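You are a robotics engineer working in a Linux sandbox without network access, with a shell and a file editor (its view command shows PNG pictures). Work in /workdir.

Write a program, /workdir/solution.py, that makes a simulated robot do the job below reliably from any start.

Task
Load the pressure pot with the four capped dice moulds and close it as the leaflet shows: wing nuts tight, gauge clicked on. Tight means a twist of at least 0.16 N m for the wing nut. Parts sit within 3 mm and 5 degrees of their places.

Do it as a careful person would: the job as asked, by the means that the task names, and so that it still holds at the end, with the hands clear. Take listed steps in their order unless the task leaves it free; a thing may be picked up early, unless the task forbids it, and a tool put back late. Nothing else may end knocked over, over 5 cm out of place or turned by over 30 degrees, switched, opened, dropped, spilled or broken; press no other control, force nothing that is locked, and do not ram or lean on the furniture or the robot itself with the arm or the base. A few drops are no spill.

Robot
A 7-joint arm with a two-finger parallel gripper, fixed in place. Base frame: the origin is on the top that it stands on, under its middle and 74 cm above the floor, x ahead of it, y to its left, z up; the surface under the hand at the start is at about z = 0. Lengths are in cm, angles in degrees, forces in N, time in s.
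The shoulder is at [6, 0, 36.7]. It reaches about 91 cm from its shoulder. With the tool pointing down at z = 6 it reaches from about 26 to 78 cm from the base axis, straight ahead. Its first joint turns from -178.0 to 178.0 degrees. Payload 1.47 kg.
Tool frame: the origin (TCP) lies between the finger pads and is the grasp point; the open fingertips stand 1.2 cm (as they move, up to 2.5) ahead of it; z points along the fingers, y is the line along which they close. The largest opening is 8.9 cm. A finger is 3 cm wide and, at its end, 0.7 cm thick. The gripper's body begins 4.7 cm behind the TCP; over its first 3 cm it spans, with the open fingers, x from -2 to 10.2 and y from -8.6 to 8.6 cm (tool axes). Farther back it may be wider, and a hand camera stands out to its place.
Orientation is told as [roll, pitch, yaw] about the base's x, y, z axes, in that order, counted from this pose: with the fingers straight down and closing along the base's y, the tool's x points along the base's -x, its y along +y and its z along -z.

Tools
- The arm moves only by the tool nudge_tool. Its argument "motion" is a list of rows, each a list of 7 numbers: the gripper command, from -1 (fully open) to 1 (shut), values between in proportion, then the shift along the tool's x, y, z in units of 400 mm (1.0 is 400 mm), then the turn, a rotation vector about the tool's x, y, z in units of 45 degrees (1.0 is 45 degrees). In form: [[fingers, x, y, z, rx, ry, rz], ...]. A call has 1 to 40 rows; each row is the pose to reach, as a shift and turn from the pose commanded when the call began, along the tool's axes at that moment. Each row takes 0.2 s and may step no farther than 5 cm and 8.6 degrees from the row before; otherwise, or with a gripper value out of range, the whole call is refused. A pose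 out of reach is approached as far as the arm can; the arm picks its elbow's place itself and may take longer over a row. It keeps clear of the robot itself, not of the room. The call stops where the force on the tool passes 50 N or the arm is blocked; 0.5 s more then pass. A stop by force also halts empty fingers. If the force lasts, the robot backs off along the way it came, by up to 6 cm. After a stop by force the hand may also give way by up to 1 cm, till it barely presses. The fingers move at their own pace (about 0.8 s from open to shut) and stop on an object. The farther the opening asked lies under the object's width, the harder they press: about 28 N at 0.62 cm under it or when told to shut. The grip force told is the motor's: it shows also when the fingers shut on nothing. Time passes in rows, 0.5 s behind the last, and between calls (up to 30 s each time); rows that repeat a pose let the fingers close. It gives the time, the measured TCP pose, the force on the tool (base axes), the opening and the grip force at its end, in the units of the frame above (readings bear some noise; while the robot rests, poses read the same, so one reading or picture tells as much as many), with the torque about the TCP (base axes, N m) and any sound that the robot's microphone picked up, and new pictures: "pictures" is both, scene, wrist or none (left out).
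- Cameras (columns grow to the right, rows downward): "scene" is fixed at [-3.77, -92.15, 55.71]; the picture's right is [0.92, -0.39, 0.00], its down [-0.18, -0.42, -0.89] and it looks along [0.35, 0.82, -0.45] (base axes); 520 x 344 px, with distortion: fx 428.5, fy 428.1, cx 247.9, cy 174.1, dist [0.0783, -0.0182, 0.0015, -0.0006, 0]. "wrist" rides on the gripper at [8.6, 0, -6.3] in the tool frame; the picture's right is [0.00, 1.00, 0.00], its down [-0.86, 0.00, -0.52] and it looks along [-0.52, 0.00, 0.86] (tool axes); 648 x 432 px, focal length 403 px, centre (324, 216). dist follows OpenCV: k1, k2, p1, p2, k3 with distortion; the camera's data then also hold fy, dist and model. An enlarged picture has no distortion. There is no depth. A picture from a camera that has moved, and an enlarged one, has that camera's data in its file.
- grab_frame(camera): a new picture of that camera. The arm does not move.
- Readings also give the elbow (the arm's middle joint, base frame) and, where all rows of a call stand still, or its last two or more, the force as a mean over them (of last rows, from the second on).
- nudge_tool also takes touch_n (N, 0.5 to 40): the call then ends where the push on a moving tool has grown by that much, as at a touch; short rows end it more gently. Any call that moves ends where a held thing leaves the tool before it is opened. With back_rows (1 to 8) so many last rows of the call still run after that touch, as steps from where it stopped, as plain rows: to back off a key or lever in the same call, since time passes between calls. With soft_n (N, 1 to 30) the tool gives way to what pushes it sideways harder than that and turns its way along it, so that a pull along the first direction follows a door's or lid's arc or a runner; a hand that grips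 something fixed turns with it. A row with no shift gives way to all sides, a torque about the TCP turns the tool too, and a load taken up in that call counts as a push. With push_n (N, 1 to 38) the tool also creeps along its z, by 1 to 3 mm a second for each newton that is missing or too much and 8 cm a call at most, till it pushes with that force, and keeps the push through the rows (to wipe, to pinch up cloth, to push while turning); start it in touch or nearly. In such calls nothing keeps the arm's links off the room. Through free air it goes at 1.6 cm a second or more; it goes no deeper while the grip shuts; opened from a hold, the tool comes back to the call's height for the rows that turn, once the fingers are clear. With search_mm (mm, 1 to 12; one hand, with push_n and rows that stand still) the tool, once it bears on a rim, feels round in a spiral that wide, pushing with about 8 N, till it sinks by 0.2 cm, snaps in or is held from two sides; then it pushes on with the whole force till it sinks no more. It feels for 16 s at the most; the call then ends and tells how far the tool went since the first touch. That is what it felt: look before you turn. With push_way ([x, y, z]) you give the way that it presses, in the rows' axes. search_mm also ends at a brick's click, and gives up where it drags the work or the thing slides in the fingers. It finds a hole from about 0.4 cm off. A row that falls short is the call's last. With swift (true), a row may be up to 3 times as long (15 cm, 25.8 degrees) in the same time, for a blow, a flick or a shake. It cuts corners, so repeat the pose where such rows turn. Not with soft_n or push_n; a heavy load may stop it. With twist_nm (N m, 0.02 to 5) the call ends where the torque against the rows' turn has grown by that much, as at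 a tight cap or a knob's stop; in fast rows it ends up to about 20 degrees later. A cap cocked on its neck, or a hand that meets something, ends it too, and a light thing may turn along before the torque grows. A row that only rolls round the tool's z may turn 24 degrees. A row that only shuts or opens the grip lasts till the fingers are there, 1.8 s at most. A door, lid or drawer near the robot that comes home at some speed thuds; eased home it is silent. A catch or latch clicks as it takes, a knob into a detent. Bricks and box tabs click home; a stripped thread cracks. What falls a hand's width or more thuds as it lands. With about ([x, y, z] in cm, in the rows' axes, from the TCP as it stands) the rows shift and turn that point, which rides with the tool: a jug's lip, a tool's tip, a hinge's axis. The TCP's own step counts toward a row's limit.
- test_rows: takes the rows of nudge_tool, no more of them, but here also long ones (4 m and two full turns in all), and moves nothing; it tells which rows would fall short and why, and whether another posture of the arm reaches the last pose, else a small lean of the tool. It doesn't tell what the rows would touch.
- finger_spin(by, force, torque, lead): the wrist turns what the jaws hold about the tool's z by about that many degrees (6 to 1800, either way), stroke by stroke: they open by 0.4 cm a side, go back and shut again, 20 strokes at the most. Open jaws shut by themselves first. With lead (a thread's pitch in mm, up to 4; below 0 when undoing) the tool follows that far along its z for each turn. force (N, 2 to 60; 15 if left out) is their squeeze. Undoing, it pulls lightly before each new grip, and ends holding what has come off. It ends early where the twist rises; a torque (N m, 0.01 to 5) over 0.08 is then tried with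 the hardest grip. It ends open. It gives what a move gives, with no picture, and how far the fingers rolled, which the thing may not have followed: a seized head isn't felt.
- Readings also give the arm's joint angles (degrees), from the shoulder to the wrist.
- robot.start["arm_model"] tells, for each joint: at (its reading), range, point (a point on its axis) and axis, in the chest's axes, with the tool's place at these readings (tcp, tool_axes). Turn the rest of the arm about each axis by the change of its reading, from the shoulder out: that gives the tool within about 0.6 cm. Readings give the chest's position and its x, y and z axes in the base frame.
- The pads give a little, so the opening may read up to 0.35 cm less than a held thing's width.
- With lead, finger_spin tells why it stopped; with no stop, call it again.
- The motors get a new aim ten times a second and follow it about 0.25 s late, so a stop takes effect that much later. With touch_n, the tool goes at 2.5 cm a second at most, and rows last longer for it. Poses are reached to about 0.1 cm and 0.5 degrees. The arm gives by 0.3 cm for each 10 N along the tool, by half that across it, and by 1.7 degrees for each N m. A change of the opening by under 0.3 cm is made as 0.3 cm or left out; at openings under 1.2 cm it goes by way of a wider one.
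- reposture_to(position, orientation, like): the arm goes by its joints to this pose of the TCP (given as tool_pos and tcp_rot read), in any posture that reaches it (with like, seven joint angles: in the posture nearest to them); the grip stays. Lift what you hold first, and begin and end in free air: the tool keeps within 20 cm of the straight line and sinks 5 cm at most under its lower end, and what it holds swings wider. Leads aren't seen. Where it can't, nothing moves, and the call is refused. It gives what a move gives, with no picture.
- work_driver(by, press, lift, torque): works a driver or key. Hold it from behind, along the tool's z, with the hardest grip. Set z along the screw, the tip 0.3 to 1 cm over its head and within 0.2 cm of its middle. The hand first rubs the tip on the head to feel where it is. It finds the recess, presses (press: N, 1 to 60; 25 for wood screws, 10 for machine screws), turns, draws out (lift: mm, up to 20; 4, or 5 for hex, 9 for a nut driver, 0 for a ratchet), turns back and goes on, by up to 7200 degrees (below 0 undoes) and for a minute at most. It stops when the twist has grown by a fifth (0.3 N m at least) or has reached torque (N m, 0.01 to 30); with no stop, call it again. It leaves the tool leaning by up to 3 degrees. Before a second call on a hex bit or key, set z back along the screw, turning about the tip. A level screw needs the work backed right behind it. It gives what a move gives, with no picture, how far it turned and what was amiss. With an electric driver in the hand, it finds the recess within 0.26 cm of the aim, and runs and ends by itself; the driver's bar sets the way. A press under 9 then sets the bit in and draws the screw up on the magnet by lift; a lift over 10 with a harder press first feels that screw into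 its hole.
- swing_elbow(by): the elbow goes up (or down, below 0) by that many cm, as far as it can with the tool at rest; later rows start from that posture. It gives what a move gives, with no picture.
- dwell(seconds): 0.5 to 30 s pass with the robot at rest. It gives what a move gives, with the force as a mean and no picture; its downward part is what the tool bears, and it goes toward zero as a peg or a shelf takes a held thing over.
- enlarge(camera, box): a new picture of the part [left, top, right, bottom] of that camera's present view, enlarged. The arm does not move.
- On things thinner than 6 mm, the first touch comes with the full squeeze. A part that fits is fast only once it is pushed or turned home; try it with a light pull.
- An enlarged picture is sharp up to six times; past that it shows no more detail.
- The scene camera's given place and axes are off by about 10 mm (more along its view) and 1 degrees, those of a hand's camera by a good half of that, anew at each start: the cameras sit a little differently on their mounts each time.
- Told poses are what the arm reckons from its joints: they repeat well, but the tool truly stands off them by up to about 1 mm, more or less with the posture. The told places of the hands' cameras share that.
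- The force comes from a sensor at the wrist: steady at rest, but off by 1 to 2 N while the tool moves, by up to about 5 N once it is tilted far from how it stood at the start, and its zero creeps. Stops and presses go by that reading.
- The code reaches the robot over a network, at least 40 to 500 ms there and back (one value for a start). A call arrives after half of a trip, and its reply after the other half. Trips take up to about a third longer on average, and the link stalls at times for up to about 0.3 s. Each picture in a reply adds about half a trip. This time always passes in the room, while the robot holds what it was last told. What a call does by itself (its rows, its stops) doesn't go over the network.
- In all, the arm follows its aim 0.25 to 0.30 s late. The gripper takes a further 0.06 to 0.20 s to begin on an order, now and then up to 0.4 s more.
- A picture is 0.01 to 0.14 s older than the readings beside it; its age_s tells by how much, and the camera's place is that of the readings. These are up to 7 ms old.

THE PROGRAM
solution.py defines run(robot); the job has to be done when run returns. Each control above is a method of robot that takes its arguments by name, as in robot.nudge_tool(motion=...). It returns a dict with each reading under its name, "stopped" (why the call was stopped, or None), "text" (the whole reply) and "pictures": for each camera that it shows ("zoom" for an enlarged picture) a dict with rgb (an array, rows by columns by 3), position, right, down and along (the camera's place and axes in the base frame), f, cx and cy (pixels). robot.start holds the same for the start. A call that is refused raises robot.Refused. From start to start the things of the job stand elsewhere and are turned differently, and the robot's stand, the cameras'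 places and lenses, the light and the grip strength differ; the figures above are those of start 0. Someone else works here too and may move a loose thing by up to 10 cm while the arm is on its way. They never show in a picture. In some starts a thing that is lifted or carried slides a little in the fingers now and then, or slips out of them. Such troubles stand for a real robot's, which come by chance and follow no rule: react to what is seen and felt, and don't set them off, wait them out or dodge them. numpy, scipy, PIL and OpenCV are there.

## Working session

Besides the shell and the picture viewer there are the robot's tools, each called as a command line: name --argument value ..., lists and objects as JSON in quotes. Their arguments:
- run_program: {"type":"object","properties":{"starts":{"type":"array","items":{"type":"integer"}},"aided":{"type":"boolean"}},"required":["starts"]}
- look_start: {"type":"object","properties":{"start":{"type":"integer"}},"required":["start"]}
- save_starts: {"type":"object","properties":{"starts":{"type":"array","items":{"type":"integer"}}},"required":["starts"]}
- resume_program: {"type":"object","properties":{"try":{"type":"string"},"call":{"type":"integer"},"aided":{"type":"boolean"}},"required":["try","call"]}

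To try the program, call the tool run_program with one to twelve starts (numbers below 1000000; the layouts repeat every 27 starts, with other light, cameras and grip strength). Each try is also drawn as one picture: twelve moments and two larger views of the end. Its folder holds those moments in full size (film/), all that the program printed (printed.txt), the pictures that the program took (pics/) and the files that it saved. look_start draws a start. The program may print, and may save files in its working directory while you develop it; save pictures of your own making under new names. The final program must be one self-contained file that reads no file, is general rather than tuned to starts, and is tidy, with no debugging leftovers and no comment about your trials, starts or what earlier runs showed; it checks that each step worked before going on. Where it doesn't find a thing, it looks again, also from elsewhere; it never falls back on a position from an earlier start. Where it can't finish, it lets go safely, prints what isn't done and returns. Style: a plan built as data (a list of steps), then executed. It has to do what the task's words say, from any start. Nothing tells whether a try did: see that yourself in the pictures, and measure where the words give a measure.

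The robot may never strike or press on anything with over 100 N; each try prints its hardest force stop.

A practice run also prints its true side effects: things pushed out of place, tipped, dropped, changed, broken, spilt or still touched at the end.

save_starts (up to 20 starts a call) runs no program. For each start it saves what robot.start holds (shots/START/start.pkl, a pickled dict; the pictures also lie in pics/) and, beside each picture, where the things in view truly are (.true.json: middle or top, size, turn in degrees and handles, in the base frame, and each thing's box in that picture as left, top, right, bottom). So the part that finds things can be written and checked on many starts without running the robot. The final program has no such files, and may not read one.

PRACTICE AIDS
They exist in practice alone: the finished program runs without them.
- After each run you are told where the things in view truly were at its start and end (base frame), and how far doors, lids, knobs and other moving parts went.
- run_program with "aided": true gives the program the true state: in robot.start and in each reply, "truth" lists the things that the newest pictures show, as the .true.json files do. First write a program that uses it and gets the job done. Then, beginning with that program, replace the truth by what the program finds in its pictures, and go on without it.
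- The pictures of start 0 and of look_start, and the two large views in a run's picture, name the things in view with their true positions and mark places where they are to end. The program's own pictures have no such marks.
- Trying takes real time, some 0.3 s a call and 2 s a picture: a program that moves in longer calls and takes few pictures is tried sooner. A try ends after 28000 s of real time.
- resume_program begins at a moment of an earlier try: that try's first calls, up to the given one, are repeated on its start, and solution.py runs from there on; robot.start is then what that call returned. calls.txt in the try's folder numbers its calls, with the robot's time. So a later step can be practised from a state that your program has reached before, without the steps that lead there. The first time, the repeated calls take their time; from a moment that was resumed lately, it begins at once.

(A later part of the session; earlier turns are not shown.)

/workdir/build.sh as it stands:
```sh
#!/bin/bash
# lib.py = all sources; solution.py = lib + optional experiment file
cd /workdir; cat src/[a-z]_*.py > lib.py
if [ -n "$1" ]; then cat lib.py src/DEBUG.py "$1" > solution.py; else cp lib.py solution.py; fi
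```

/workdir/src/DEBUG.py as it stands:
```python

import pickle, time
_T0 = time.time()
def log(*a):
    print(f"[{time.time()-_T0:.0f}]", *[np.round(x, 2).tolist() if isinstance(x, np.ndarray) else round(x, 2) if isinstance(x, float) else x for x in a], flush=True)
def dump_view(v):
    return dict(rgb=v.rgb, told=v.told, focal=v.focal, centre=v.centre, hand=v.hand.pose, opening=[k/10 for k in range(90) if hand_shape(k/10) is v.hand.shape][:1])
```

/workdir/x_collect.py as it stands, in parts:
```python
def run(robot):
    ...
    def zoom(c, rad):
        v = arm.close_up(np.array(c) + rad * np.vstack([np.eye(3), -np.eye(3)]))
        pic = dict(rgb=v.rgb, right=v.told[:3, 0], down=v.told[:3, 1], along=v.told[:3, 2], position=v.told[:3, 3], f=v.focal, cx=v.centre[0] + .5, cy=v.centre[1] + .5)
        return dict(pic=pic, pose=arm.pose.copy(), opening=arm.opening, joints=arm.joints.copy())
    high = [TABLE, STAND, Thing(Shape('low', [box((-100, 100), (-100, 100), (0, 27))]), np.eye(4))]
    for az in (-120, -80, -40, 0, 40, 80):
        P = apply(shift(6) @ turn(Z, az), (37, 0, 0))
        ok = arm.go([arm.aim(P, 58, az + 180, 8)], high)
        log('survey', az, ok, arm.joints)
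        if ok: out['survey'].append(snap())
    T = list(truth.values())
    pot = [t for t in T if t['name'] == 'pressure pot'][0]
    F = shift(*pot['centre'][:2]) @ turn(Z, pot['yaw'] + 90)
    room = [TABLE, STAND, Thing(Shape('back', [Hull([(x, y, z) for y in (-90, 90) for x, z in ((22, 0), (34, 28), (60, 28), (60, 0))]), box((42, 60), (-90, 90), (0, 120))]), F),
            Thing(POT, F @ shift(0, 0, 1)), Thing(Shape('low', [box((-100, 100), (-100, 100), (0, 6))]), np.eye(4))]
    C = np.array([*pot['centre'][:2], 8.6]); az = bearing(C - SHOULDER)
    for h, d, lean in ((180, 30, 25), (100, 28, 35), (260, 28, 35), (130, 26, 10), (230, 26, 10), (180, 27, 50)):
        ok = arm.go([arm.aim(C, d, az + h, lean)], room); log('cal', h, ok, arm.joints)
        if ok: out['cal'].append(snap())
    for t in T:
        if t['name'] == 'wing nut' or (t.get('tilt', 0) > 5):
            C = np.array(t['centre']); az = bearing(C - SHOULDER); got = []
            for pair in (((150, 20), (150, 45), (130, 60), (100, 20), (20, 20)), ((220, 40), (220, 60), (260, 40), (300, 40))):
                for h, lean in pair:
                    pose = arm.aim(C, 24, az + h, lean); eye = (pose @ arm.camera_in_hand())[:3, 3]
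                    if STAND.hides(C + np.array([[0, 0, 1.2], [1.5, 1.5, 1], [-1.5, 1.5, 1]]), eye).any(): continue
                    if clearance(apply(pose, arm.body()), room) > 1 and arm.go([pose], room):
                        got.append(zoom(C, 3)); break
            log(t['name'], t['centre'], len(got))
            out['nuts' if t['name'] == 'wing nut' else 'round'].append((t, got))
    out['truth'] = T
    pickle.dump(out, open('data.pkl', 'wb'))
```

View /workdir/pics/m.png

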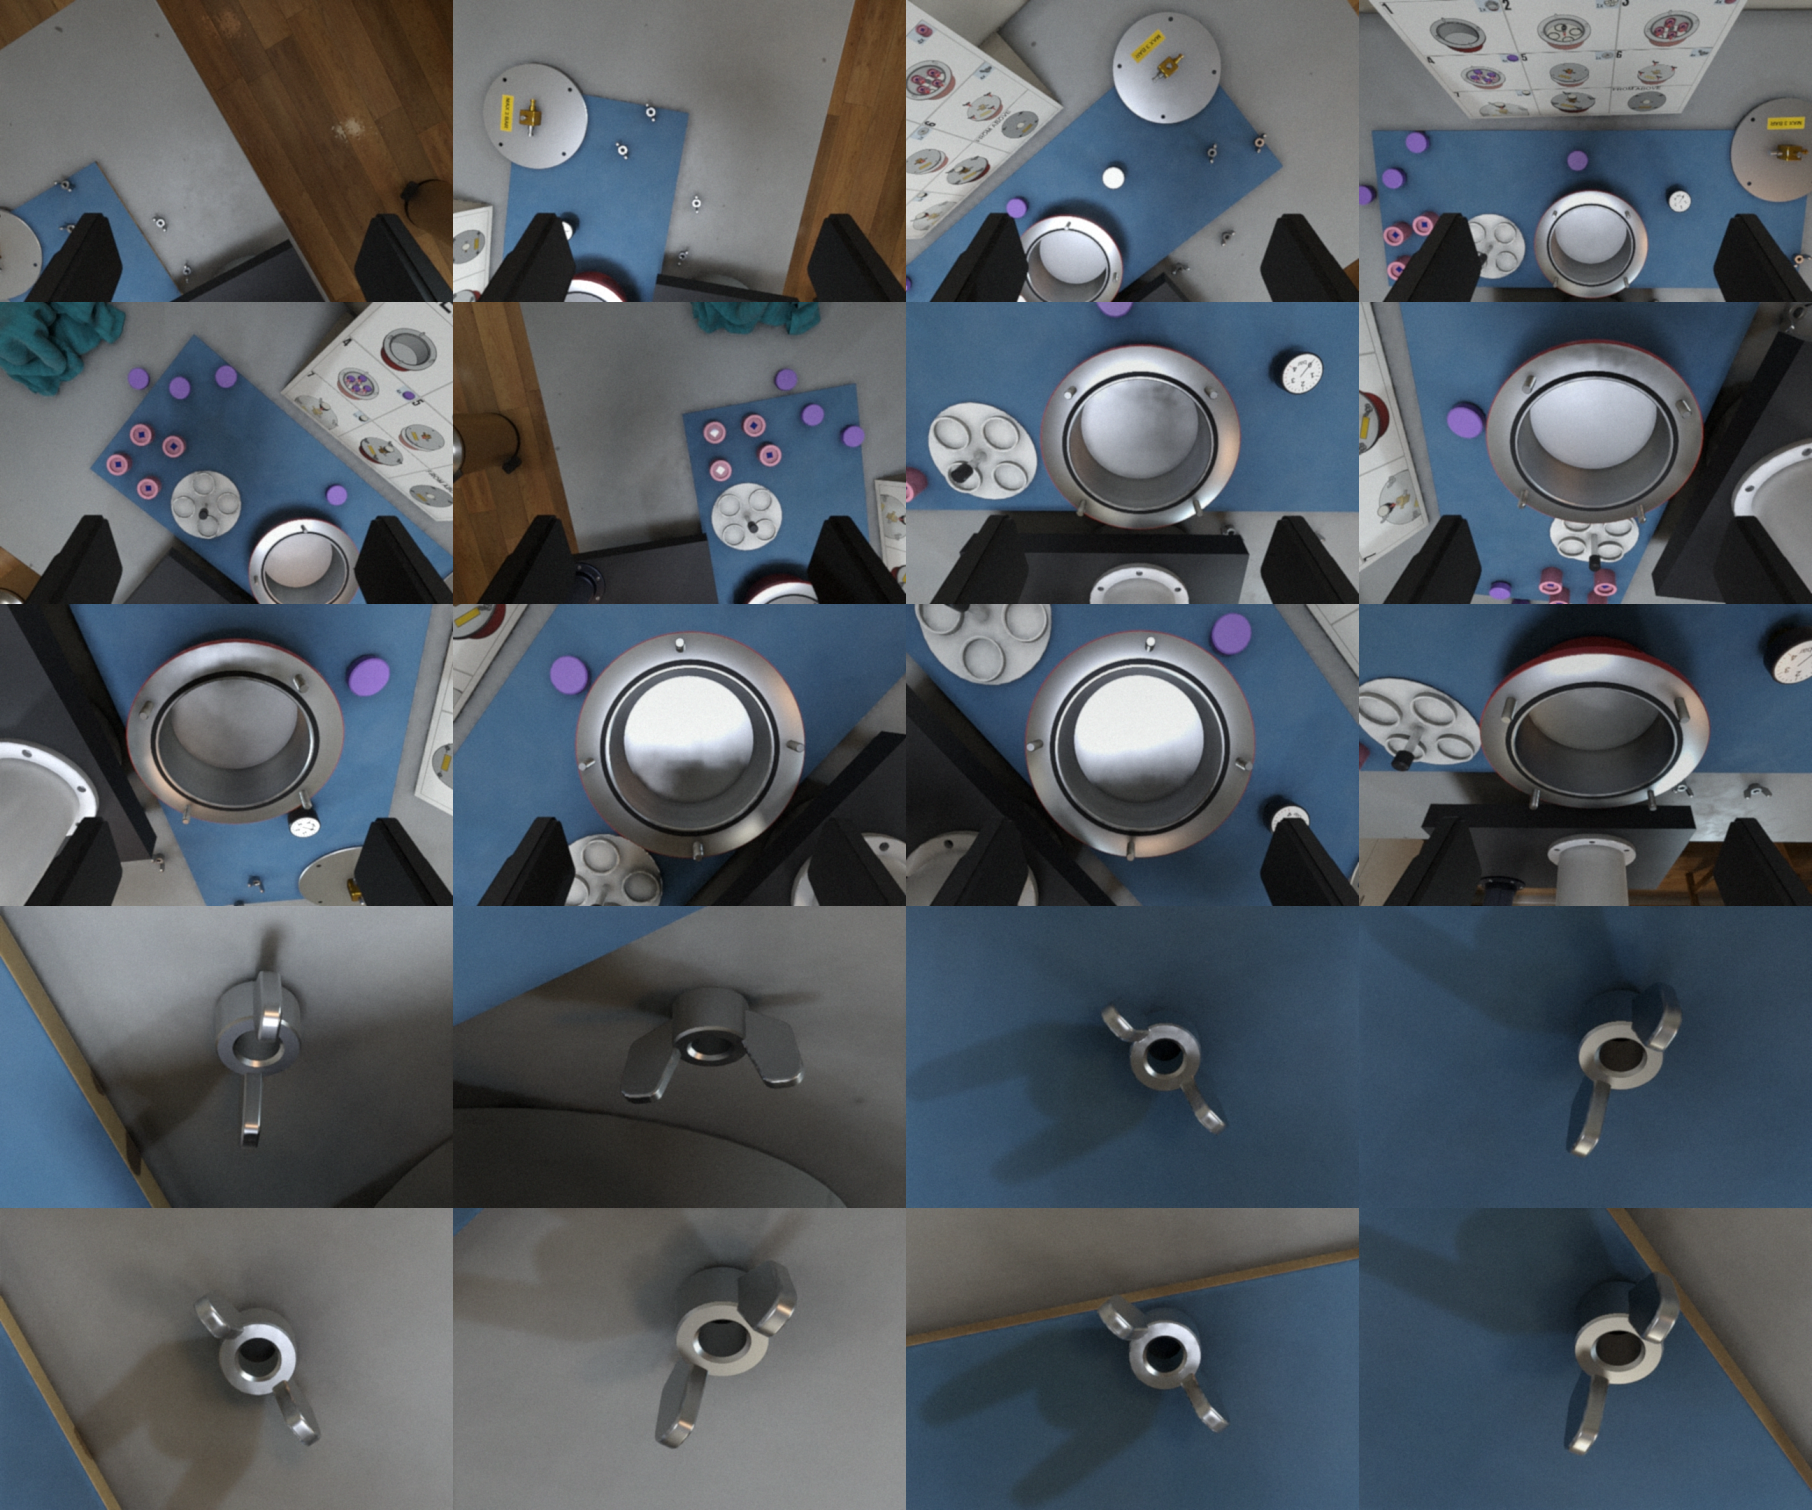

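```bash
cd /workdir; sed -i "s/    log('survey', az, ok, arm.joints)/    ok or log('survey', az, ok, arm.joints)/; s/; log('cal', h, ok, arm.joints)/; ok or log('cal', h, ok)/; s/            log(t\['name'\], t\['centre'\], len(got))/            len(got) == 2 or log(t['name'], t['centre'], len(got))/" x_collect.py; ./build.sh x_collect.py
```

```text
(no output)
```

run_program --starts '[2,4,5,8,10,11,14,15,17,20,23,26]' --aided true

```text
start 2: the program ran to its end; ended at 77 s after 50 calls; force stops 0; side effects: none; picture: runs/009_start2/film.png
truly, at the start (base frame, cm): mould carrier middle [22.5, 11.0, 4.2], turned -90.0 degrees; dice mould middle [18.5, 29.5, 2.5], turned 90.0 degrees; mould cap middle [34.0, 32.6, 1.9], turned -169.0 degrees; dice mould middle [18.5, 22.1, 2.5], turned 90.0 degrees; mould cap middle [34.7, 21.4, 1.9], turned 30.0 degrees; dice mould middle [38.5, 39.2, 1.5], turned 150.0 degrees; mould cap middle [45.4, 33.4, 1.9], turned 6.0 degrees; dice mould middle [26.0, 22.1, 2.5], turned 90.0 degrees; mould cap middle [44.8, -19.0, 1.9], turned 81.0 degrees; pot cover middle [39.6, -48.0, 3.5], turned -42.0 degrees; wing nut middle [11.3, -43.9, 1.1], turned -82.0 degrees; wing nut middle [9.3, -30.2, 1.1], turned 137.0 degrees; wing nut middle [15.0, -30.3, 2.1], turned -75.0 degrees; wing nut middle [19.3, -56.6, 0.7], turned -4.0 degrees; pressure gauge middle [43.7, -8.5, 2.9], turned 34.0 degrees; pressure pot middle [26.5, -10.0, 6.0], turned -90.0 degrees
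truly, at the end (base frame, cm): mould carrier middle [22.5, 11.0, 4.2], turned -90.0 degrees; dice mould middle [18.5, 29.5, 2.5], turned 90.0 degrees; mould cap middle [34.0, 32.6, 1.9], turned -169.0 degrees; dice mould middle [18.5, 22.1, 2.5], turned 90.0 degrees; mould cap middle [34.7, 21.4, 1.9], turned 30.0 degrees; dice mould middle [38.5, 39.2, 1.5], turned 150.0 degrees; mould cap middle [45.4, 33.4, 1.9], turned 6.0 degrees; dice mould middle [26.0, 22.1, 2.5], turned 90.0 degrees; mould cap middle [44.8, -19.0, 1.9], turned 81.0 degrees; pot cover middle [39.6, -48.0, 3.5], turned -42.0 degrees; wing nut middle [11.3, -43.9, 1.1], turned -82.0 degrees; wing nut middle [9.3, -30.2, 1.1], turned 137.0 degrees; wing nut middle [15.0, -30.3, 2.1], turned -75.0 degrees; wing nut middle [19.3, -56.6, 0.7], turned -4.0 degrees; pressure gauge middle [43.7, -8.5, 2.9], turned 34.0 degrees

start 4: the program ran to its end; ended at 114 s after 74 calls; force stops 0; side effects: none; picture: runs/009_start4/film.png
truly, at the start (base frame, cm): mould carrier middle [22.5, 11.0, 4.2], turned -90.0 degrees; dice mould middle [18.5, 29.5, 2.5], turned 90.0 degrees; mould cap middle [34.4, 26.8, 1.9], turned 126.0 degrees; dice mould middle [18.5, 22.1, 2.5], turned 90.0 degrees; mould cap middle [33.1, 36.5, 0.9], turned 91.0 degrees; dice mould middle [26.0, 29.5, 2.5], turned 90.0 degrees; mould cap middle [40.6, 34.8, 1.5], turned 41.0 degrees; dice mould middle [26.0, 22.1, 2.5], turned 90.0 degrees; mould cap middle [41.6, -16.2, 1.9], turned -30.0 degrees; pot cover middle [39.4, -49.4, 3.5], turned 16.0 degrees; wing nut middle [9.4, -46.5, 1.1], turned -110.0 degrees; wing nut middle [15.0, -41.2, 2.1], turned -57.0 degrees; wing nut middle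 [22.4, -50.2, 2.1], turned -84.0 degrees; pressure gauge middle [42.2, -0.9, 2.9], turned -112.0 degrees; pot leaflet middle [59.1, -11.2, 13.3], turned -88.0 degrees; pressure pot middle [26.5, -10.0, 6.0], turned -90.0 degrees
truly, at the end (base frame, cm): mould carrier middle [22.5, 11.0, 4.2], turned -90.0 degrees; dice mould middle [18.5, 29.5, 2.5], turned 90.0 degrees; mould cap middle [34.4, 26.8, 1.9], turned 126.0 degrees; dice mould middle [18.5, 22.1, 2.5], turned 90.0 degrees; mould cap middle [33.1, 36.5, 0.9], turned 91.0 degrees; dice mould middle [26.0, 29.5, 2.5], turned 90.0 degrees; mould cap middle [40.6, 34.8, 1.5], turned 41.0 degrees; dice mould middle [26.0, 22.1, 2.5], turned 90.0 degrees; pot cover middle [39.4, -49.4, 3.5], turned 16.0 degrees; wing nut middle [22.2, -31.4, 2.1], turned -158.0 degrees; wing nut middle [9.4, -46.5, 1.1], turned -110.0 degrees; wing nut middle [15.0, -41.2, 2.1], turned -57.0 degrees; wing nut middle [22.4, -50.2, 2.1], turned -84.0 degrees; pressure gauge middle [42.2, -0.9, 2.9], turned -112.0 degrees; pressure pot middle [26.5, -10.0, 6.0], turned -90.0 degrees; blue carrying board middle [30.0, -10.0, 0.5], turned -90.0 degrees

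start 5: the program ran to its end; ended at 86 s after 56 calls; force stops 0; side effects: none; picture: runs/009_start5/film.png
truly, at the start (base frame, cm): mould carrier middle [22.5, 31.0, 4.2], turned -90.0 degrees; dice mould middle [18.5, 49.5, 2.5], turned 90.0 degrees; mould cap middle [33.3, 51.4, 1.9], turned -86.0 degrees; dice mould middle [18.5, 42.1, 2.5], turned 90.0 degrees; mould cap middle [38.2, 37.6, 1.9], turned 148.0 degrees; dice mould middle [26.0, 49.5, 2.5], turned 90.0 degrees; mould cap middle [45.8, 35.4, 1.9], turned -79.0 degrees; dice mould middle [26.0, 42.1, 2.5], turned 90.0 degrees; mould cap middle [33.7, 28.9, 1.9], turned 164.0 degrees; pot cover middle [35.0, -22.5, 3.5], turned -90.0 degrees; wing nut middle [8.9, -16.2, 1.1], turned 20.0 degrees; wing nut middle [22.1, -5.2, 2.1], turned -18.0 degrees; wing nut middle [10.1, -27.2, 1.1], turned -144.0 degrees; wing nut middle [17.1, -33.5, 2.1], turned 60.0 degrees; pressure gauge middle [42.6, 4.5, 2.9], turned -160.0 degrees; pressure pot middle [26.5, 10.0, 6.0], turned -90.0 degrees
truly, at the end (base frame, cm): mould carrier middle [22.5, 31.0, 4.2], turned -90.0 degrees; dice mould middle [18.5, 49.5, 2.5], turned 90.0 degrees; mould cap middle [33.3, 51.4, 1.9], turned -86.0 degrees; dice mould middle [18.5, 42.1, 2.5], turned 90.0 degrees; mould cap middle [38.2, 37.6, 1.9], turned 148.0 degrees; dice mould middle [26.0, 49.5, 2.5], turned 90.0 degrees; mould cap middle [45.8, 35.4, 1.9], turned -79.0 degrees; dice mould middle [26.0, 42.1, 2.5], turned 90.0 degrees; pot cover middle [35.0, -22.5, 3.5], turned -90.0 degrees; wing nut middle [8.9, -16.2, 1.1], turned 20.0 degrees; wing nut middle [22.1, -5.2, 2.1], turned -18.0 degrees; wing nut middle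 [10.1, -27.2, 1.1], turned -144.0 degrees; wing nut middle [17.1, -33.5, 2.1], turned 60.0 degrees

start 8: the program ran to its end; ended at 99 s after 63 calls; force stops 0; side effects: none; picture: runs/009_start8/film.png
truly, at the start (base frame, cm): mould carrier middle [37.8, 6.0, 4.2], turned -135.0 degrees; mould cap middle [63.8, 14.7, 1.1], turned -77.0 degrees; dice mould middle [42.9, 16.7, 2.5], turned 45.0 degrees; mould cap middle [56.3, 3.2, 1.9], turned 45.0 degrees; dice mould middle [53.4, 16.6, 2.5], turned 45.0 degrees; mould cap middle [64.6, -0.8, 1.9], turned 23.0 degrees; dice mould middle [48.2, 11.4, 2.5], turned 45.0 degrees; mould cap middle [44.1, -6.4, 1.9], turned 170.0 degrees; pot cover middle [11.9, -34.1, 3.5], turned 135.0 degrees; wing nut middle [-6.7, -22.2, 1.1], turned -44.0 degrees; wing nut middle [-13.6, -27.7, 1.1], turned -127.0 degrees; wing nut middle [0.2, -22.1, 2.1], turned 5.0 degrees; wing nut middle [-7.6, -36.2, 2.1], turned -144.0 degrees; pressure gauge middle [37.2, -22.8, 2.9], turned 112.0 degrees; pressure pot middle [25.8, -11.7, 6.0], turned -135.0 degrees; pot leaflet middle [47.5, -36.1, 13.3], turned -134.0 degrees
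truly, at the end (base frame, cm): mould carrier middle [37.8, 6.0, 4.2], turned -135.0 degrees; mould cap middle [63.8, 14.7, 1.1], turned -77.0 degrees; dice mould middle [42.9, 16.7, 2.5], turned 45.0 degrees; mould cap middle [56.3, 3.2, 1.9], turned 45.0 degrees; dice mould middle [53.4, 16.6, 2.5], turned 45.0 degrees; mould cap middle [64.6, -0.8, 1.9], turned 23.0 degrees; dice mould middle [48.2, 11.4, 2.5], turned 45.0 degrees; pot cover middle [11.9, -34.1, 3.5], turned 135.0 degrees; wing nut middle [-6.7, -22.2, 1.1], turned -44.0 degrees; wing nut middle [-13.6, -27.7, 1.1], turned -127.0 degrees; wing nut middle [0.2, -22.1, 2.1], turned 5.0 degrees; wing nut middle [-7.6, -36.2, 2.1], turned -144.0 degrees; pressure gauge middle [37.2, -22.8, 2.9], turned 112.0 degrees; pressure pot middle [25.8, -11.7, 6.0], turned -135.0 degrees

start 10: the program ran to its end; ended at 85 s after 65 calls; force stops 0; side effects: none; picture: runs/009_start10/film.png
truly, at the start (base frame, cm): mould carrier middle [22.5, 31.0, 4.2], turned -90.0 degrees; dice mould middle [18.5, 49.5, 2.5], turned 90.0 degrees; mould cap middle [33.1, 55.5, 1.1], turned -95.0 degrees; dice mould middle [18.5, 42.1, 2.5], turned 90.0 degrees; mould cap middle [35.2, 36.0, 1.9], turned 49.0 degrees; dice mould middle [32.2, 43.4, 2.5], turned 90.0 degrees; mould cap middle [39.7, 50.0, 1.9], turned -79.0 degrees; dice mould middle [26.0, 42.1, 2.5], turned 90.0 degrees; mould cap middle [34.3, 27.2, 1.9], turned -126.0 degrees; pot cover middle [42.0, -28.8, 3.5], turned 94.0 degrees; wing nut middle [21.5, -19.7, 2.1], turned 92.0 degrees; pressure gauge middle [41.8, 10.3, 2.9], turned -55.0 degrees; pot leaflet middle [59.5, 8.3, 13.3], turned -90.0 degrees;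 pressure pot middle [26.5, 10.0, 6.0], turned -90.0 degrees; blue carrying board middle [30.0, 10.0, 0.5], turned -90.0 degrees
truly, at the end (base frame, cm): mould carrier middle [22.5, 31.0, 4.2], turned -90.0 degrees; dice mould middle [18.5, 49.5, 2.5], turned 90.0 degrees; mould cap middle [33.1, 55.5, 1.1], turned -95.0 degrees; dice mould middle [18.5, 42.1, 2.5], turned 90.0 degrees; mould cap middle [35.2, 36.0, 1.9], turned 49.0 degrees; dice mould middle [32.2, 43.4, 2.5], turned 90.0 degrees; mould cap middle [39.7, 50.0, 1.9], turned -79.0 degrees; dice mould middle [26.0, 42.1, 2.5], turned 90.0 degrees; mould cap middle [34.3, 27.2, 1.9], turned -126.0 degrees; pot cover middle [42.0, -28.8, 3.5], turned 94.0 degrees; wing nut middle [15.2, -13.7, 2.1], turned -135.0 degrees; wing nut middle [21.5, -19.7, 2.1], turned 92.0 degrees; wing nut middle [15.1, -25.6, 2.1], turned -27.0 degrees; wing nut middle [11.6, -32.7, 1.1], turned -81.0 degrees; pressure gauge middle [41.8, 10.3, 2.9], turned -55.0 degrees

start 11: the program ran to its end; ended at 80 s after 56 calls; force stops 0; side effects: none; picture: runs/009_start11/film.png
truly, at the start (base frame, cm): mould carrier middle [22.5, 11.0, 4.2], turned -90.0 degrees; mould cap middle [33.5, 38.4, 0.9], turned -170.0 degrees; dice mould middle [18.5, 22.1, 2.5], turned 90.0 degrees; mould cap middle [37.5, 22.1, 1.9], turned 90.0 degrees; dice mould middle [38.9, 31.6, 2.5], turned 82.0 degrees; mould cap middle [44.4, 24.7, 1.9], turned 47.0 degrees; dice mould middle [30.2, 22.3, 2.5], turned -77.0 degrees; mould cap middle [43.9, 4.8, 1.9], turned 178.0 degrees; pot cover middle [35.0, -42.5, 3.5], turned -90.0 degrees; wing nut middle [9.1, -29.9, 1.1], turned 99.0 degrees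; wing nut middle [8.9, -46.8, 1.1], turned -85.0 degrees; wing nut middle [19.0, -24.1, 2.1], turned 14.0 degrees; wing nut middle [12.7, -54.5, 1.5], turned -104.0 degrees; pressure gauge middle [41.6, -12.9, 2.9], turned -101.0 degrees; pressure pot middle [26.5, -10.0, 6.0], turned -90.0 degrees; pot leaflet middle [58.8, -10.2, 13.3], turned -89.0 degrees
truly, at the end (base frame, cm): mould carrier middle [22.5, 11.0, 4.2], turned -90.0 degrees; mould cap middle [33.5, 38.4, 0.9], turned -170.0 degrees; dice mould middle [18.5, 22.1, 2.5], turned 90.0 degrees; mould cap middle [37.5, 22.1, 1.9], turned 90.0 degrees; dice mould middle [38.9, 31.6, 2.5], turned 82.0 degrees; mould cap middle [44.4, 24.7, 1.9], turned 47.0 degrees; dice mould middle [30.2, 22.3, 2.5], turned -77.0 degrees; mould cap middle [43.9, 4.8, 1.9], turned 178.0 degrees; pot cover middle [35.0, -42.5, 3.5], turned -90.0 degrees; wing nut middle [9.1, -29.9, 1.1], turned 99.0 degrees; wing nut middle [8.9, -46.8, 1.1], turned -85.0 degrees; wing nut middle [19.0, -24.1, 2.1], turned 14.0 degrees; wing nut middle [12.7, -54.5, 1.5], turned -104.0 degrees; pressure gauge middle [41.6, -12.9, 2.9], turned -101.0 degrees

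start 14: the program ran to its end; ended at 94 s after 70 calls; force stops 0; side effects: none; picture: runs/009_start14/film.png
truly, at the start (base frame, cm): mould carrier middle [22.5, 11.0, 4.2], turned -90.0 degrees; mould cap middle [35.4, 32.3, 1.9], turned 117.0 degrees; dice mould middle [18.5, 22.1, 2.5], turned 90.0 degrees; mould cap middle [37.5, 22.1, 1.9], turned 90.0 degrees; dice mould middle [25.9, 25.3, 2.5], turned 2.0 degrees; mould cap middle [48.3, 19.3, 1.4], turned -152.0 degrees; dice mould middle [32.5, 38.7, 1.5], turned 102.0 degrees; mould cap middle [37.9, 12.1, 1.9], turned 57.0 degrees; pot cover middle [37.3, -48.2, 3.5], turned 115.0 degrees; wing nut middle [11.5, -35.4, 1.2], turned -148.0 degrees; wing nut middle [11.7, -45.4, 1.3], turned 177.0 degrees; wing nut middle [14.7, -24.5, 2.1], turned -21.0 degrees; wing nut middle [26.3, -28.0, 2.1], turned 40.0 degrees; pressure gauge middle [43.7, -4.8, 2.9], turned -106.0 degrees; pot leaflet middle [58.5, -10.0, 13.3], turned -90.0 degrees; pressure pot middle [26.5, -10.0, 6.0], turned -90.0 degrees
truly, at the end (base frame, cm): mould carrier middle [22.5, 11.0, 4.2], turned -90.0 degrees; mould cap middle [35.4, 32.3, 1.9], turned 117.0 degrees; dice mould middle [18.5, 22.1, 2.5], turned 90.0 degrees; mould cap middle [37.5, 22.1, 1.9], turned 90.0 degrees; dice mould middle [25.9, 25.3, 2.5], turned 2.0 degrees; mould cap middle [48.3, 19.3, 1.4], turned -152.0 degrees; dice mould middle [32.5, 38.7, 1.5], turned 102.0 degrees; mould cap middle [37.9, 12.1, 1.9], turned 57.0 degrees; pot cover middle [37.3, -48.2, 3.5], turned 115.0 degrees; wing nut middle [11.5, -35.4, 1.2], turned -148.0 degrees; wing nut middle [11.7, -45.4, 1.3], turned 177.0 degrees; wing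 nut middle [14.7, -24.5, 2.1], turned -21.0 degrees; wing nut middle [26.3, -28.0, 2.1], turned 40.0 degrees; pressure gauge middle [43.7, -4.8, 2.9], turned -106.0 degrees; pressure pot middle [26.5, -10.0, 6.0], turned -90.0 degrees; blue carrying board middle [30.0, -10.0, 0.5], turned -90.0 degrees

start 15: the program ran to its end; ended at 113 s after 68 calls; force stops 0; side effects: none; picture: runs/009_start15/film.png
truly, at the start (base frame, cm): mould carrier middle [22.5, 11.0, 4.2], turned -90.0 degrees; mould cap middle [33.6, 28.6, 1.9], turned -1.0 degrees; mould cap middle [37.5, 22.1, 1.9], turned 90.0 degrees; dice mould middle [28.2, 26.2, 2.5], turned -86.0 degrees; mould cap middle [45.8, 35.0, 1.4], turned -77.0 degrees; dice mould middle [36.1, 35.7, 2.0], turned 99.0 degrees; pot cover middle [43.3, -47.5, 3.5], turned 90.0 degrees; wing nut middle [10.2, -29.8, 0.7], turned 98.0 degrees; wing nut middle [24.5, -25.3, 2.1], turned -96.0 degrees; wing nut middle [10.8, -22.6, 0.8], turned -85.0 degrees; wing nut middle [13.6, -50.9, 2.1], turned -144.0 degrees; pressure gauge middle [32.3, -25.2, 2.9], turned 157.0 degrees; pot leaflet middle [59.1, -9.6, 13.3], turned -89.0 degrees; pressure pot middle [26.5, -10.0, 6.0], turned -90.0 degrees; blue carrying board middle [30.0, -10.0, 0.5], turned -90.0 degrees
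truly, at the end (base frame, cm): mould carrier middle [22.5, 11.0, 4.2], turned -90.0 degrees; mould cap middle [33.6, 28.6, 1.9], turned -1.0 degrees; mould cap middle [37.5, 22.1, 1.9], turned 90.0 degrees; dice mould middle [28.2, 26.2, 2.5], turned -86.0 degrees; mould cap middle [45.8, 35.0, 1.4], turned -77.0 degrees; dice mould middle [36.1, 35.7, 2.0], turned 99.0 degrees; pot cover middle [43.3, -47.5, 3.5], turned 90.0 degrees; wing nut middle [10.2, -29.8, 0.7], turned 98.0 degrees; wing nut middle [24.5, -25.3, 2.1], turned -96.0 degrees; wing nut middle [10.8, -22.6, 0.8], turned -85.0 degrees; wing nut middle [13.6, -50.9, 2.1], turned -144.0 degrees; pressure gauge middle [32.3, -25.2, 2.9], turned 157.0 degrees

start 17: the program crashed; ended at 20 s after 15 calls; force stops 0; side effects: none; picture: runs/009_start17/film.png
truly, at the start (base frame, cm): mould carrier middle [22.5, 11.0, 4.2], turned -90.0 degrees; dice mould middle [18.5, 29.5, 2.5], turned 90.0 degrees; mould cap middle [33.7, 29.4, 1.9], turned 40.0 degrees; dice mould middle [18.5, 22.1, 2.5], turned 90.0 degrees; mould cap middle [37.5, 22.1, 1.9], turned 90.0 degrees; dice mould middle [32.1, 39.5, 1.5], turned 43.0 degrees; mould cap middle [46.5, 15.8, 1.9], turned 173.0 degrees; dice mould middle [26.0, 22.1, 2.5], turned 90.0 degrees; mould cap middle [40.2, -3.1, 1.9], turned -93.0 degrees; pot cover middle [37.3, -48.9, 3.5], turned 30.0 degrees; wing nut middle [20.3, -24.4, 2.1], turned 13.0 degrees; wing nut middle [11.4, -36.2, 1.1], turned -86.0 degrees; wing nut middle [11.5, -46.2, 1.2], turned 2.0 degrees; wing nut middle [12.0, -51.0, 1.5], turned 167.0 degrees; pressure gauge middle [33.9, -24.1, 2.9], turned 4.0 degrees; pot leaflet middle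 [59.2, -11.0, 13.3], turned -92.0 degrees
truly, at the end (base frame, cm): mould carrier middle [22.5, 11.0, 4.2], turned -90.0 degrees; dice mould middle [18.5, 29.5, 2.5], turned 90.0 degrees; mould cap middle [33.7, 29.4, 1.9], turned 40.0 degrees; dice mould middle [18.5, 22.1, 2.5], turned 90.0 degrees; mould cap middle [37.5, 22.1, 1.9], turned 90.0 degrees; dice mould middle [32.1, 39.5, 1.5], turned 43.0 degrees; mould cap middle [46.5, 15.8, 1.9], turned 173.0 degrees; dice mould middle [26.0, 22.1, 2.5], turned 90.0 degrees; mould cap middle [40.2, -3.1, 1.9], turned -93.0 degrees; pot cover middle [37.3, -48.9, 3.5], turned 30.0 degrees; wing nut middle [20.3, -24.4, 2.1], turned 13.0 degrees; wing nut middle [11.4, -36.2, 1.1], turned -86.0 degrees; wing nut middle [11.5, -46.2, 1.2], turned 2.0 degrees; wing nut middle [12.0, -51.0, 1.5], turned 167.0 degrees; pressure gauge middle [33.9, -24.1, 2.9], turned 4.0 degrees
Traceback (most recent call last):
  File "solution.py", line 870, in run
    pot = [t for t in T if t['name'] == 'pressure pot'][0]
          ~~~~~~~~~~~~~~~~~~~~~~~~~~~~~~~~~~~~~~~~~~~~~^^^
IndexError: list index out of range

start 20: the program crashed; ended at 19 s after 16 calls; force stops 0; side effects: none; picture: runs/009_start20/film.png
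truly, at the start (base frame, cm): mould carrier middle [22.5, 21.0, 4.2], turned -90.0 degrees; mould cap middle [38.4, 41.1, 1.9], turned 173.0 degrees; dice mould middle [18.5, 32.1, 2.5], turned 90.0 degrees; mould cap middle [38.6, 27.0, 1.9], turned 161.0 degrees; dice mould middle [32.0, 32.2, 2.5], turned 91.0 degrees; mould cap middle [47.9, 33.7, 1.5], turned -41.0 degrees; dice mould middle [26.0, 32.1, 2.5], turned 90.0 degrees; pot cover middle [39.4, -39.2, 3.5], turned -122.0 degrees; wing nut middle [18.9, -15.8, 2.1], turned -71.0 degrees; wing nut middle [12.0, -14.7, 1.6], turned -173.0 degrees; wing nut middle [9.9, -33.1, 0.7], turned -101.0 degrees; wing nut middle [10.9, -43.8, 0.8], turned -90.0 degrees; pressure gauge middle [32.0, -20.0, 2.9], turned -35.0 degrees; pot leaflet middle [59.9, -2.0, 13.3], turned -91.0 degrees
truly, at the end (base frame, cm): mould carrier middle [22.5, 21.0, 4.2], turned -90.0 degrees; dice mould middle [18.5, 39.5, 2.5], turned 90.0 degrees; mould cap middle [38.4, 41.1, 1.9], turned 173.0 degrees; dice mould middle [18.5, 32.1, 2.5], turned 90.0 degrees; mould cap middle [38.6, 27.0, 1.9], turned 161.0 degrees; dice mould middle [32.0, 32.2, 2.5], turned 91.0 degrees; mould cap middle [47.9, 33.7, 1.5], turned -41.0 degrees; dice mould middle [26.0, 32.1, 2.5], turned 90.0 degrees; mould cap middle [34.7, 15.3, 1.9], turned 39.0 degrees; pot cover middle [39.4, -39.2, 3.5], turned -122.0 degrees; wing nut middle [18.9, -15.8, 2.1], turned -71.0 degrees; wing nut middle [12.0, -14.7, 1.6], turned -173.0 degrees; wing nut middle [9.9, -33.1, 0.7], turned -101.0 degrees; wing nut middle [10.9, -43.8, 0.8], turned -90.0 degrees; pressure gauge middle [32.0, -20.0, 2.9], turned -35.0 degrees
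Traceback (most recent call last):
  File "solution.py", line 870, in run
    pot = [t for t in T if t['name'] == 'pressure pot'][0]
          ~~~~~~~~~~~~~~~~~~~~~~~~~~~~~~~~~~~~~~~~~~~~~^^^
IndexError: list index out of range

start 23: the program ran to its end; ended at 76 s after 55 calls; force stops 0; side effects: none; picture: runs/009_start23/film.png
truly, at the start (base frame, cm): mould carrier middle [22.5, 31.0, 4.2], turned -90.0 degrees; dice mould middle [18.5, 49.5, 2.5], turned 90.0 degrees; mould cap middle [33.6, 59.4, 0.9], turned 131.0 degrees; dice mould middle [18.5, 42.1, 2.5], turned 90.0 degrees; mould cap middle [37.8, 50.2, 1.9], turned -41.0 degrees; dice mould middle [33.8, 35.6, 2.5], turned -41.0 degrees; mould cap middle [46.1, 46.8, 1.9], turned 70.0 degrees; dice mould middle [25.5, 44.2, 2.5], turned -108.0 degrees; mould cap middle [44.3, 29.3, 1.9], turned 171.0 degrees; pot cover middle [38.3, -32.3, 3.5], turned -8.0 degrees; pot leaflet middle [59.4, 7.5, 13.3], turned -90.0 degrees; pressure pot middle [26.5, 10.0, 6.0], turned -90.0 degrees; blue carrying board middle [30.0, 10.0, 0.5], turned -90.0 degrees
truly, at the end (base frame, cm): mould carrier middle [22.5, 31.0, 4.2], turned -90.0 degrees; dice mould middle [18.5, 49.5, 2.5], turned 90.0 degrees; mould cap middle [33.6, 59.4, 0.9], turned 131.0 degrees; dice mould middle [18.5, 42.1, 2.5], turned 90.0 degrees; mould cap middle [37.8, 50.2, 1.9], turned -41.0 degrees; dice mould middle [33.8, 35.6, 2.5], turned -41.0 degrees; mould cap middle [46.1, 46.8, 1.9], turned 70.0 degrees; dice mould middle [25.5, 44.2, 2.5], turned -108.0 degrees; mould cap middle [44.3, 29.3, 1.9], turned 171.0 degrees; pot cover middle [38.3, -32.3, 3.5], turned -8.0 degrees;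 wing nut middle [9.1, -17.0, 1.1], turned -3.0 degrees; wing nut middle [15.2, -23.1, 2.1], turned 94.0 degrees; wing nut middle [10.1, -21.2, 1.1], turned -13.0 degrees; wing nut middle [20.4, -35.3, 1.3], turned -57.0 degrees

start 26: the program ran to its end; ended at 88 s after 64 calls; force stops 0; side effects: none; picture: runs/009_start26/film.png
truly, at the start (base frame, cm): mould carrier middle [22.5, 41.0, 4.2], turned -90.0 degrees; mould cap middle [36.9, 61.8, 1.9], turned 96.0 degrees; dice mould middle [18.5, 52.1, 2.5], turned 90.0 degrees; mould cap middle [35.5, 53.8, 1.9], turned -73.0 degrees; dice mould middle [26.0, 59.5, 2.5], turned 90.0 degrees; mould cap middle [46.7, 51.5, 1.9], turned 80.0 degrees; dice mould middle [32.1, 68.8, 1.5], turned 172.0 degrees; mould cap middle [44.8, 40.4, 1.9], turned 59.0 degrees; pot cover middle [41.2, -18.2, 3.5], turned -109.0 degrees; wing nut middle [9.1, -15.2, 1.1], turned -39.0 degrees; wing nut middle [25.0, 2.0, 2.1], turned -62.0 degrees; wing nut middle [23.4, -25.9, 0.7], turned 15.0 degrees; pressure gauge middle [41.6, 27.6, 2.9], turned -2.0 degrees; pressure pot middle [26.5, 20.0, 6.0], turned -90.0 degrees; pot leaflet middle [59.1, 19.8, 13.3], turned -88.0 degrees; blue carrying board middle [30.0, 20.0, 0.5], turned -90.0 degrees
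truly, at the end (base frame, cm): mould carrier middle [22.5, 41.0, 4.2], turned -90.0 degrees; mould cap middle [36.9, 61.8, 1.9], turned 96.0 degrees; dice mould middle [18.5, 52.1, 2.5], turned 90.0 degrees; mould cap middle [35.5, 53.8, 1.9], turned -73.0 degrees; dice mould middle [26.0, 59.5, 2.5], turned 90.0 degrees; mould cap middle [46.7, 51.5, 1.9], turned 80.0 degrees; dice mould middle [32.1, 68.8, 1.5], turned 172.0 degrees; mould cap middle [44.8, 40.4, 1.9], turned 59.0 degrees; pot cover middle [41.2, -18.2, 3.5], turned -109.0 degrees; wing nut middle [16.7, 6.2, 2.1], turned -106.0 degrees; wing nut middle [9.1, -15.2, 1.1], turned -39.0 degrees; wing nut middle [25.0, 2.0, 2.1], turned -62.0 degrees; wing nut middle [23.4, -25.9, 0.7], turned 15.0 degrees; pressure gauge middle [41.6, 27.6, 2.9], turned -2.0 degrees; pressure pot middle [26.5, 20.0, 6.0], turned -90.0 degrees; blue carrying board middle [30.0, 20.0, 0.5], turned -90.0 degrees
```

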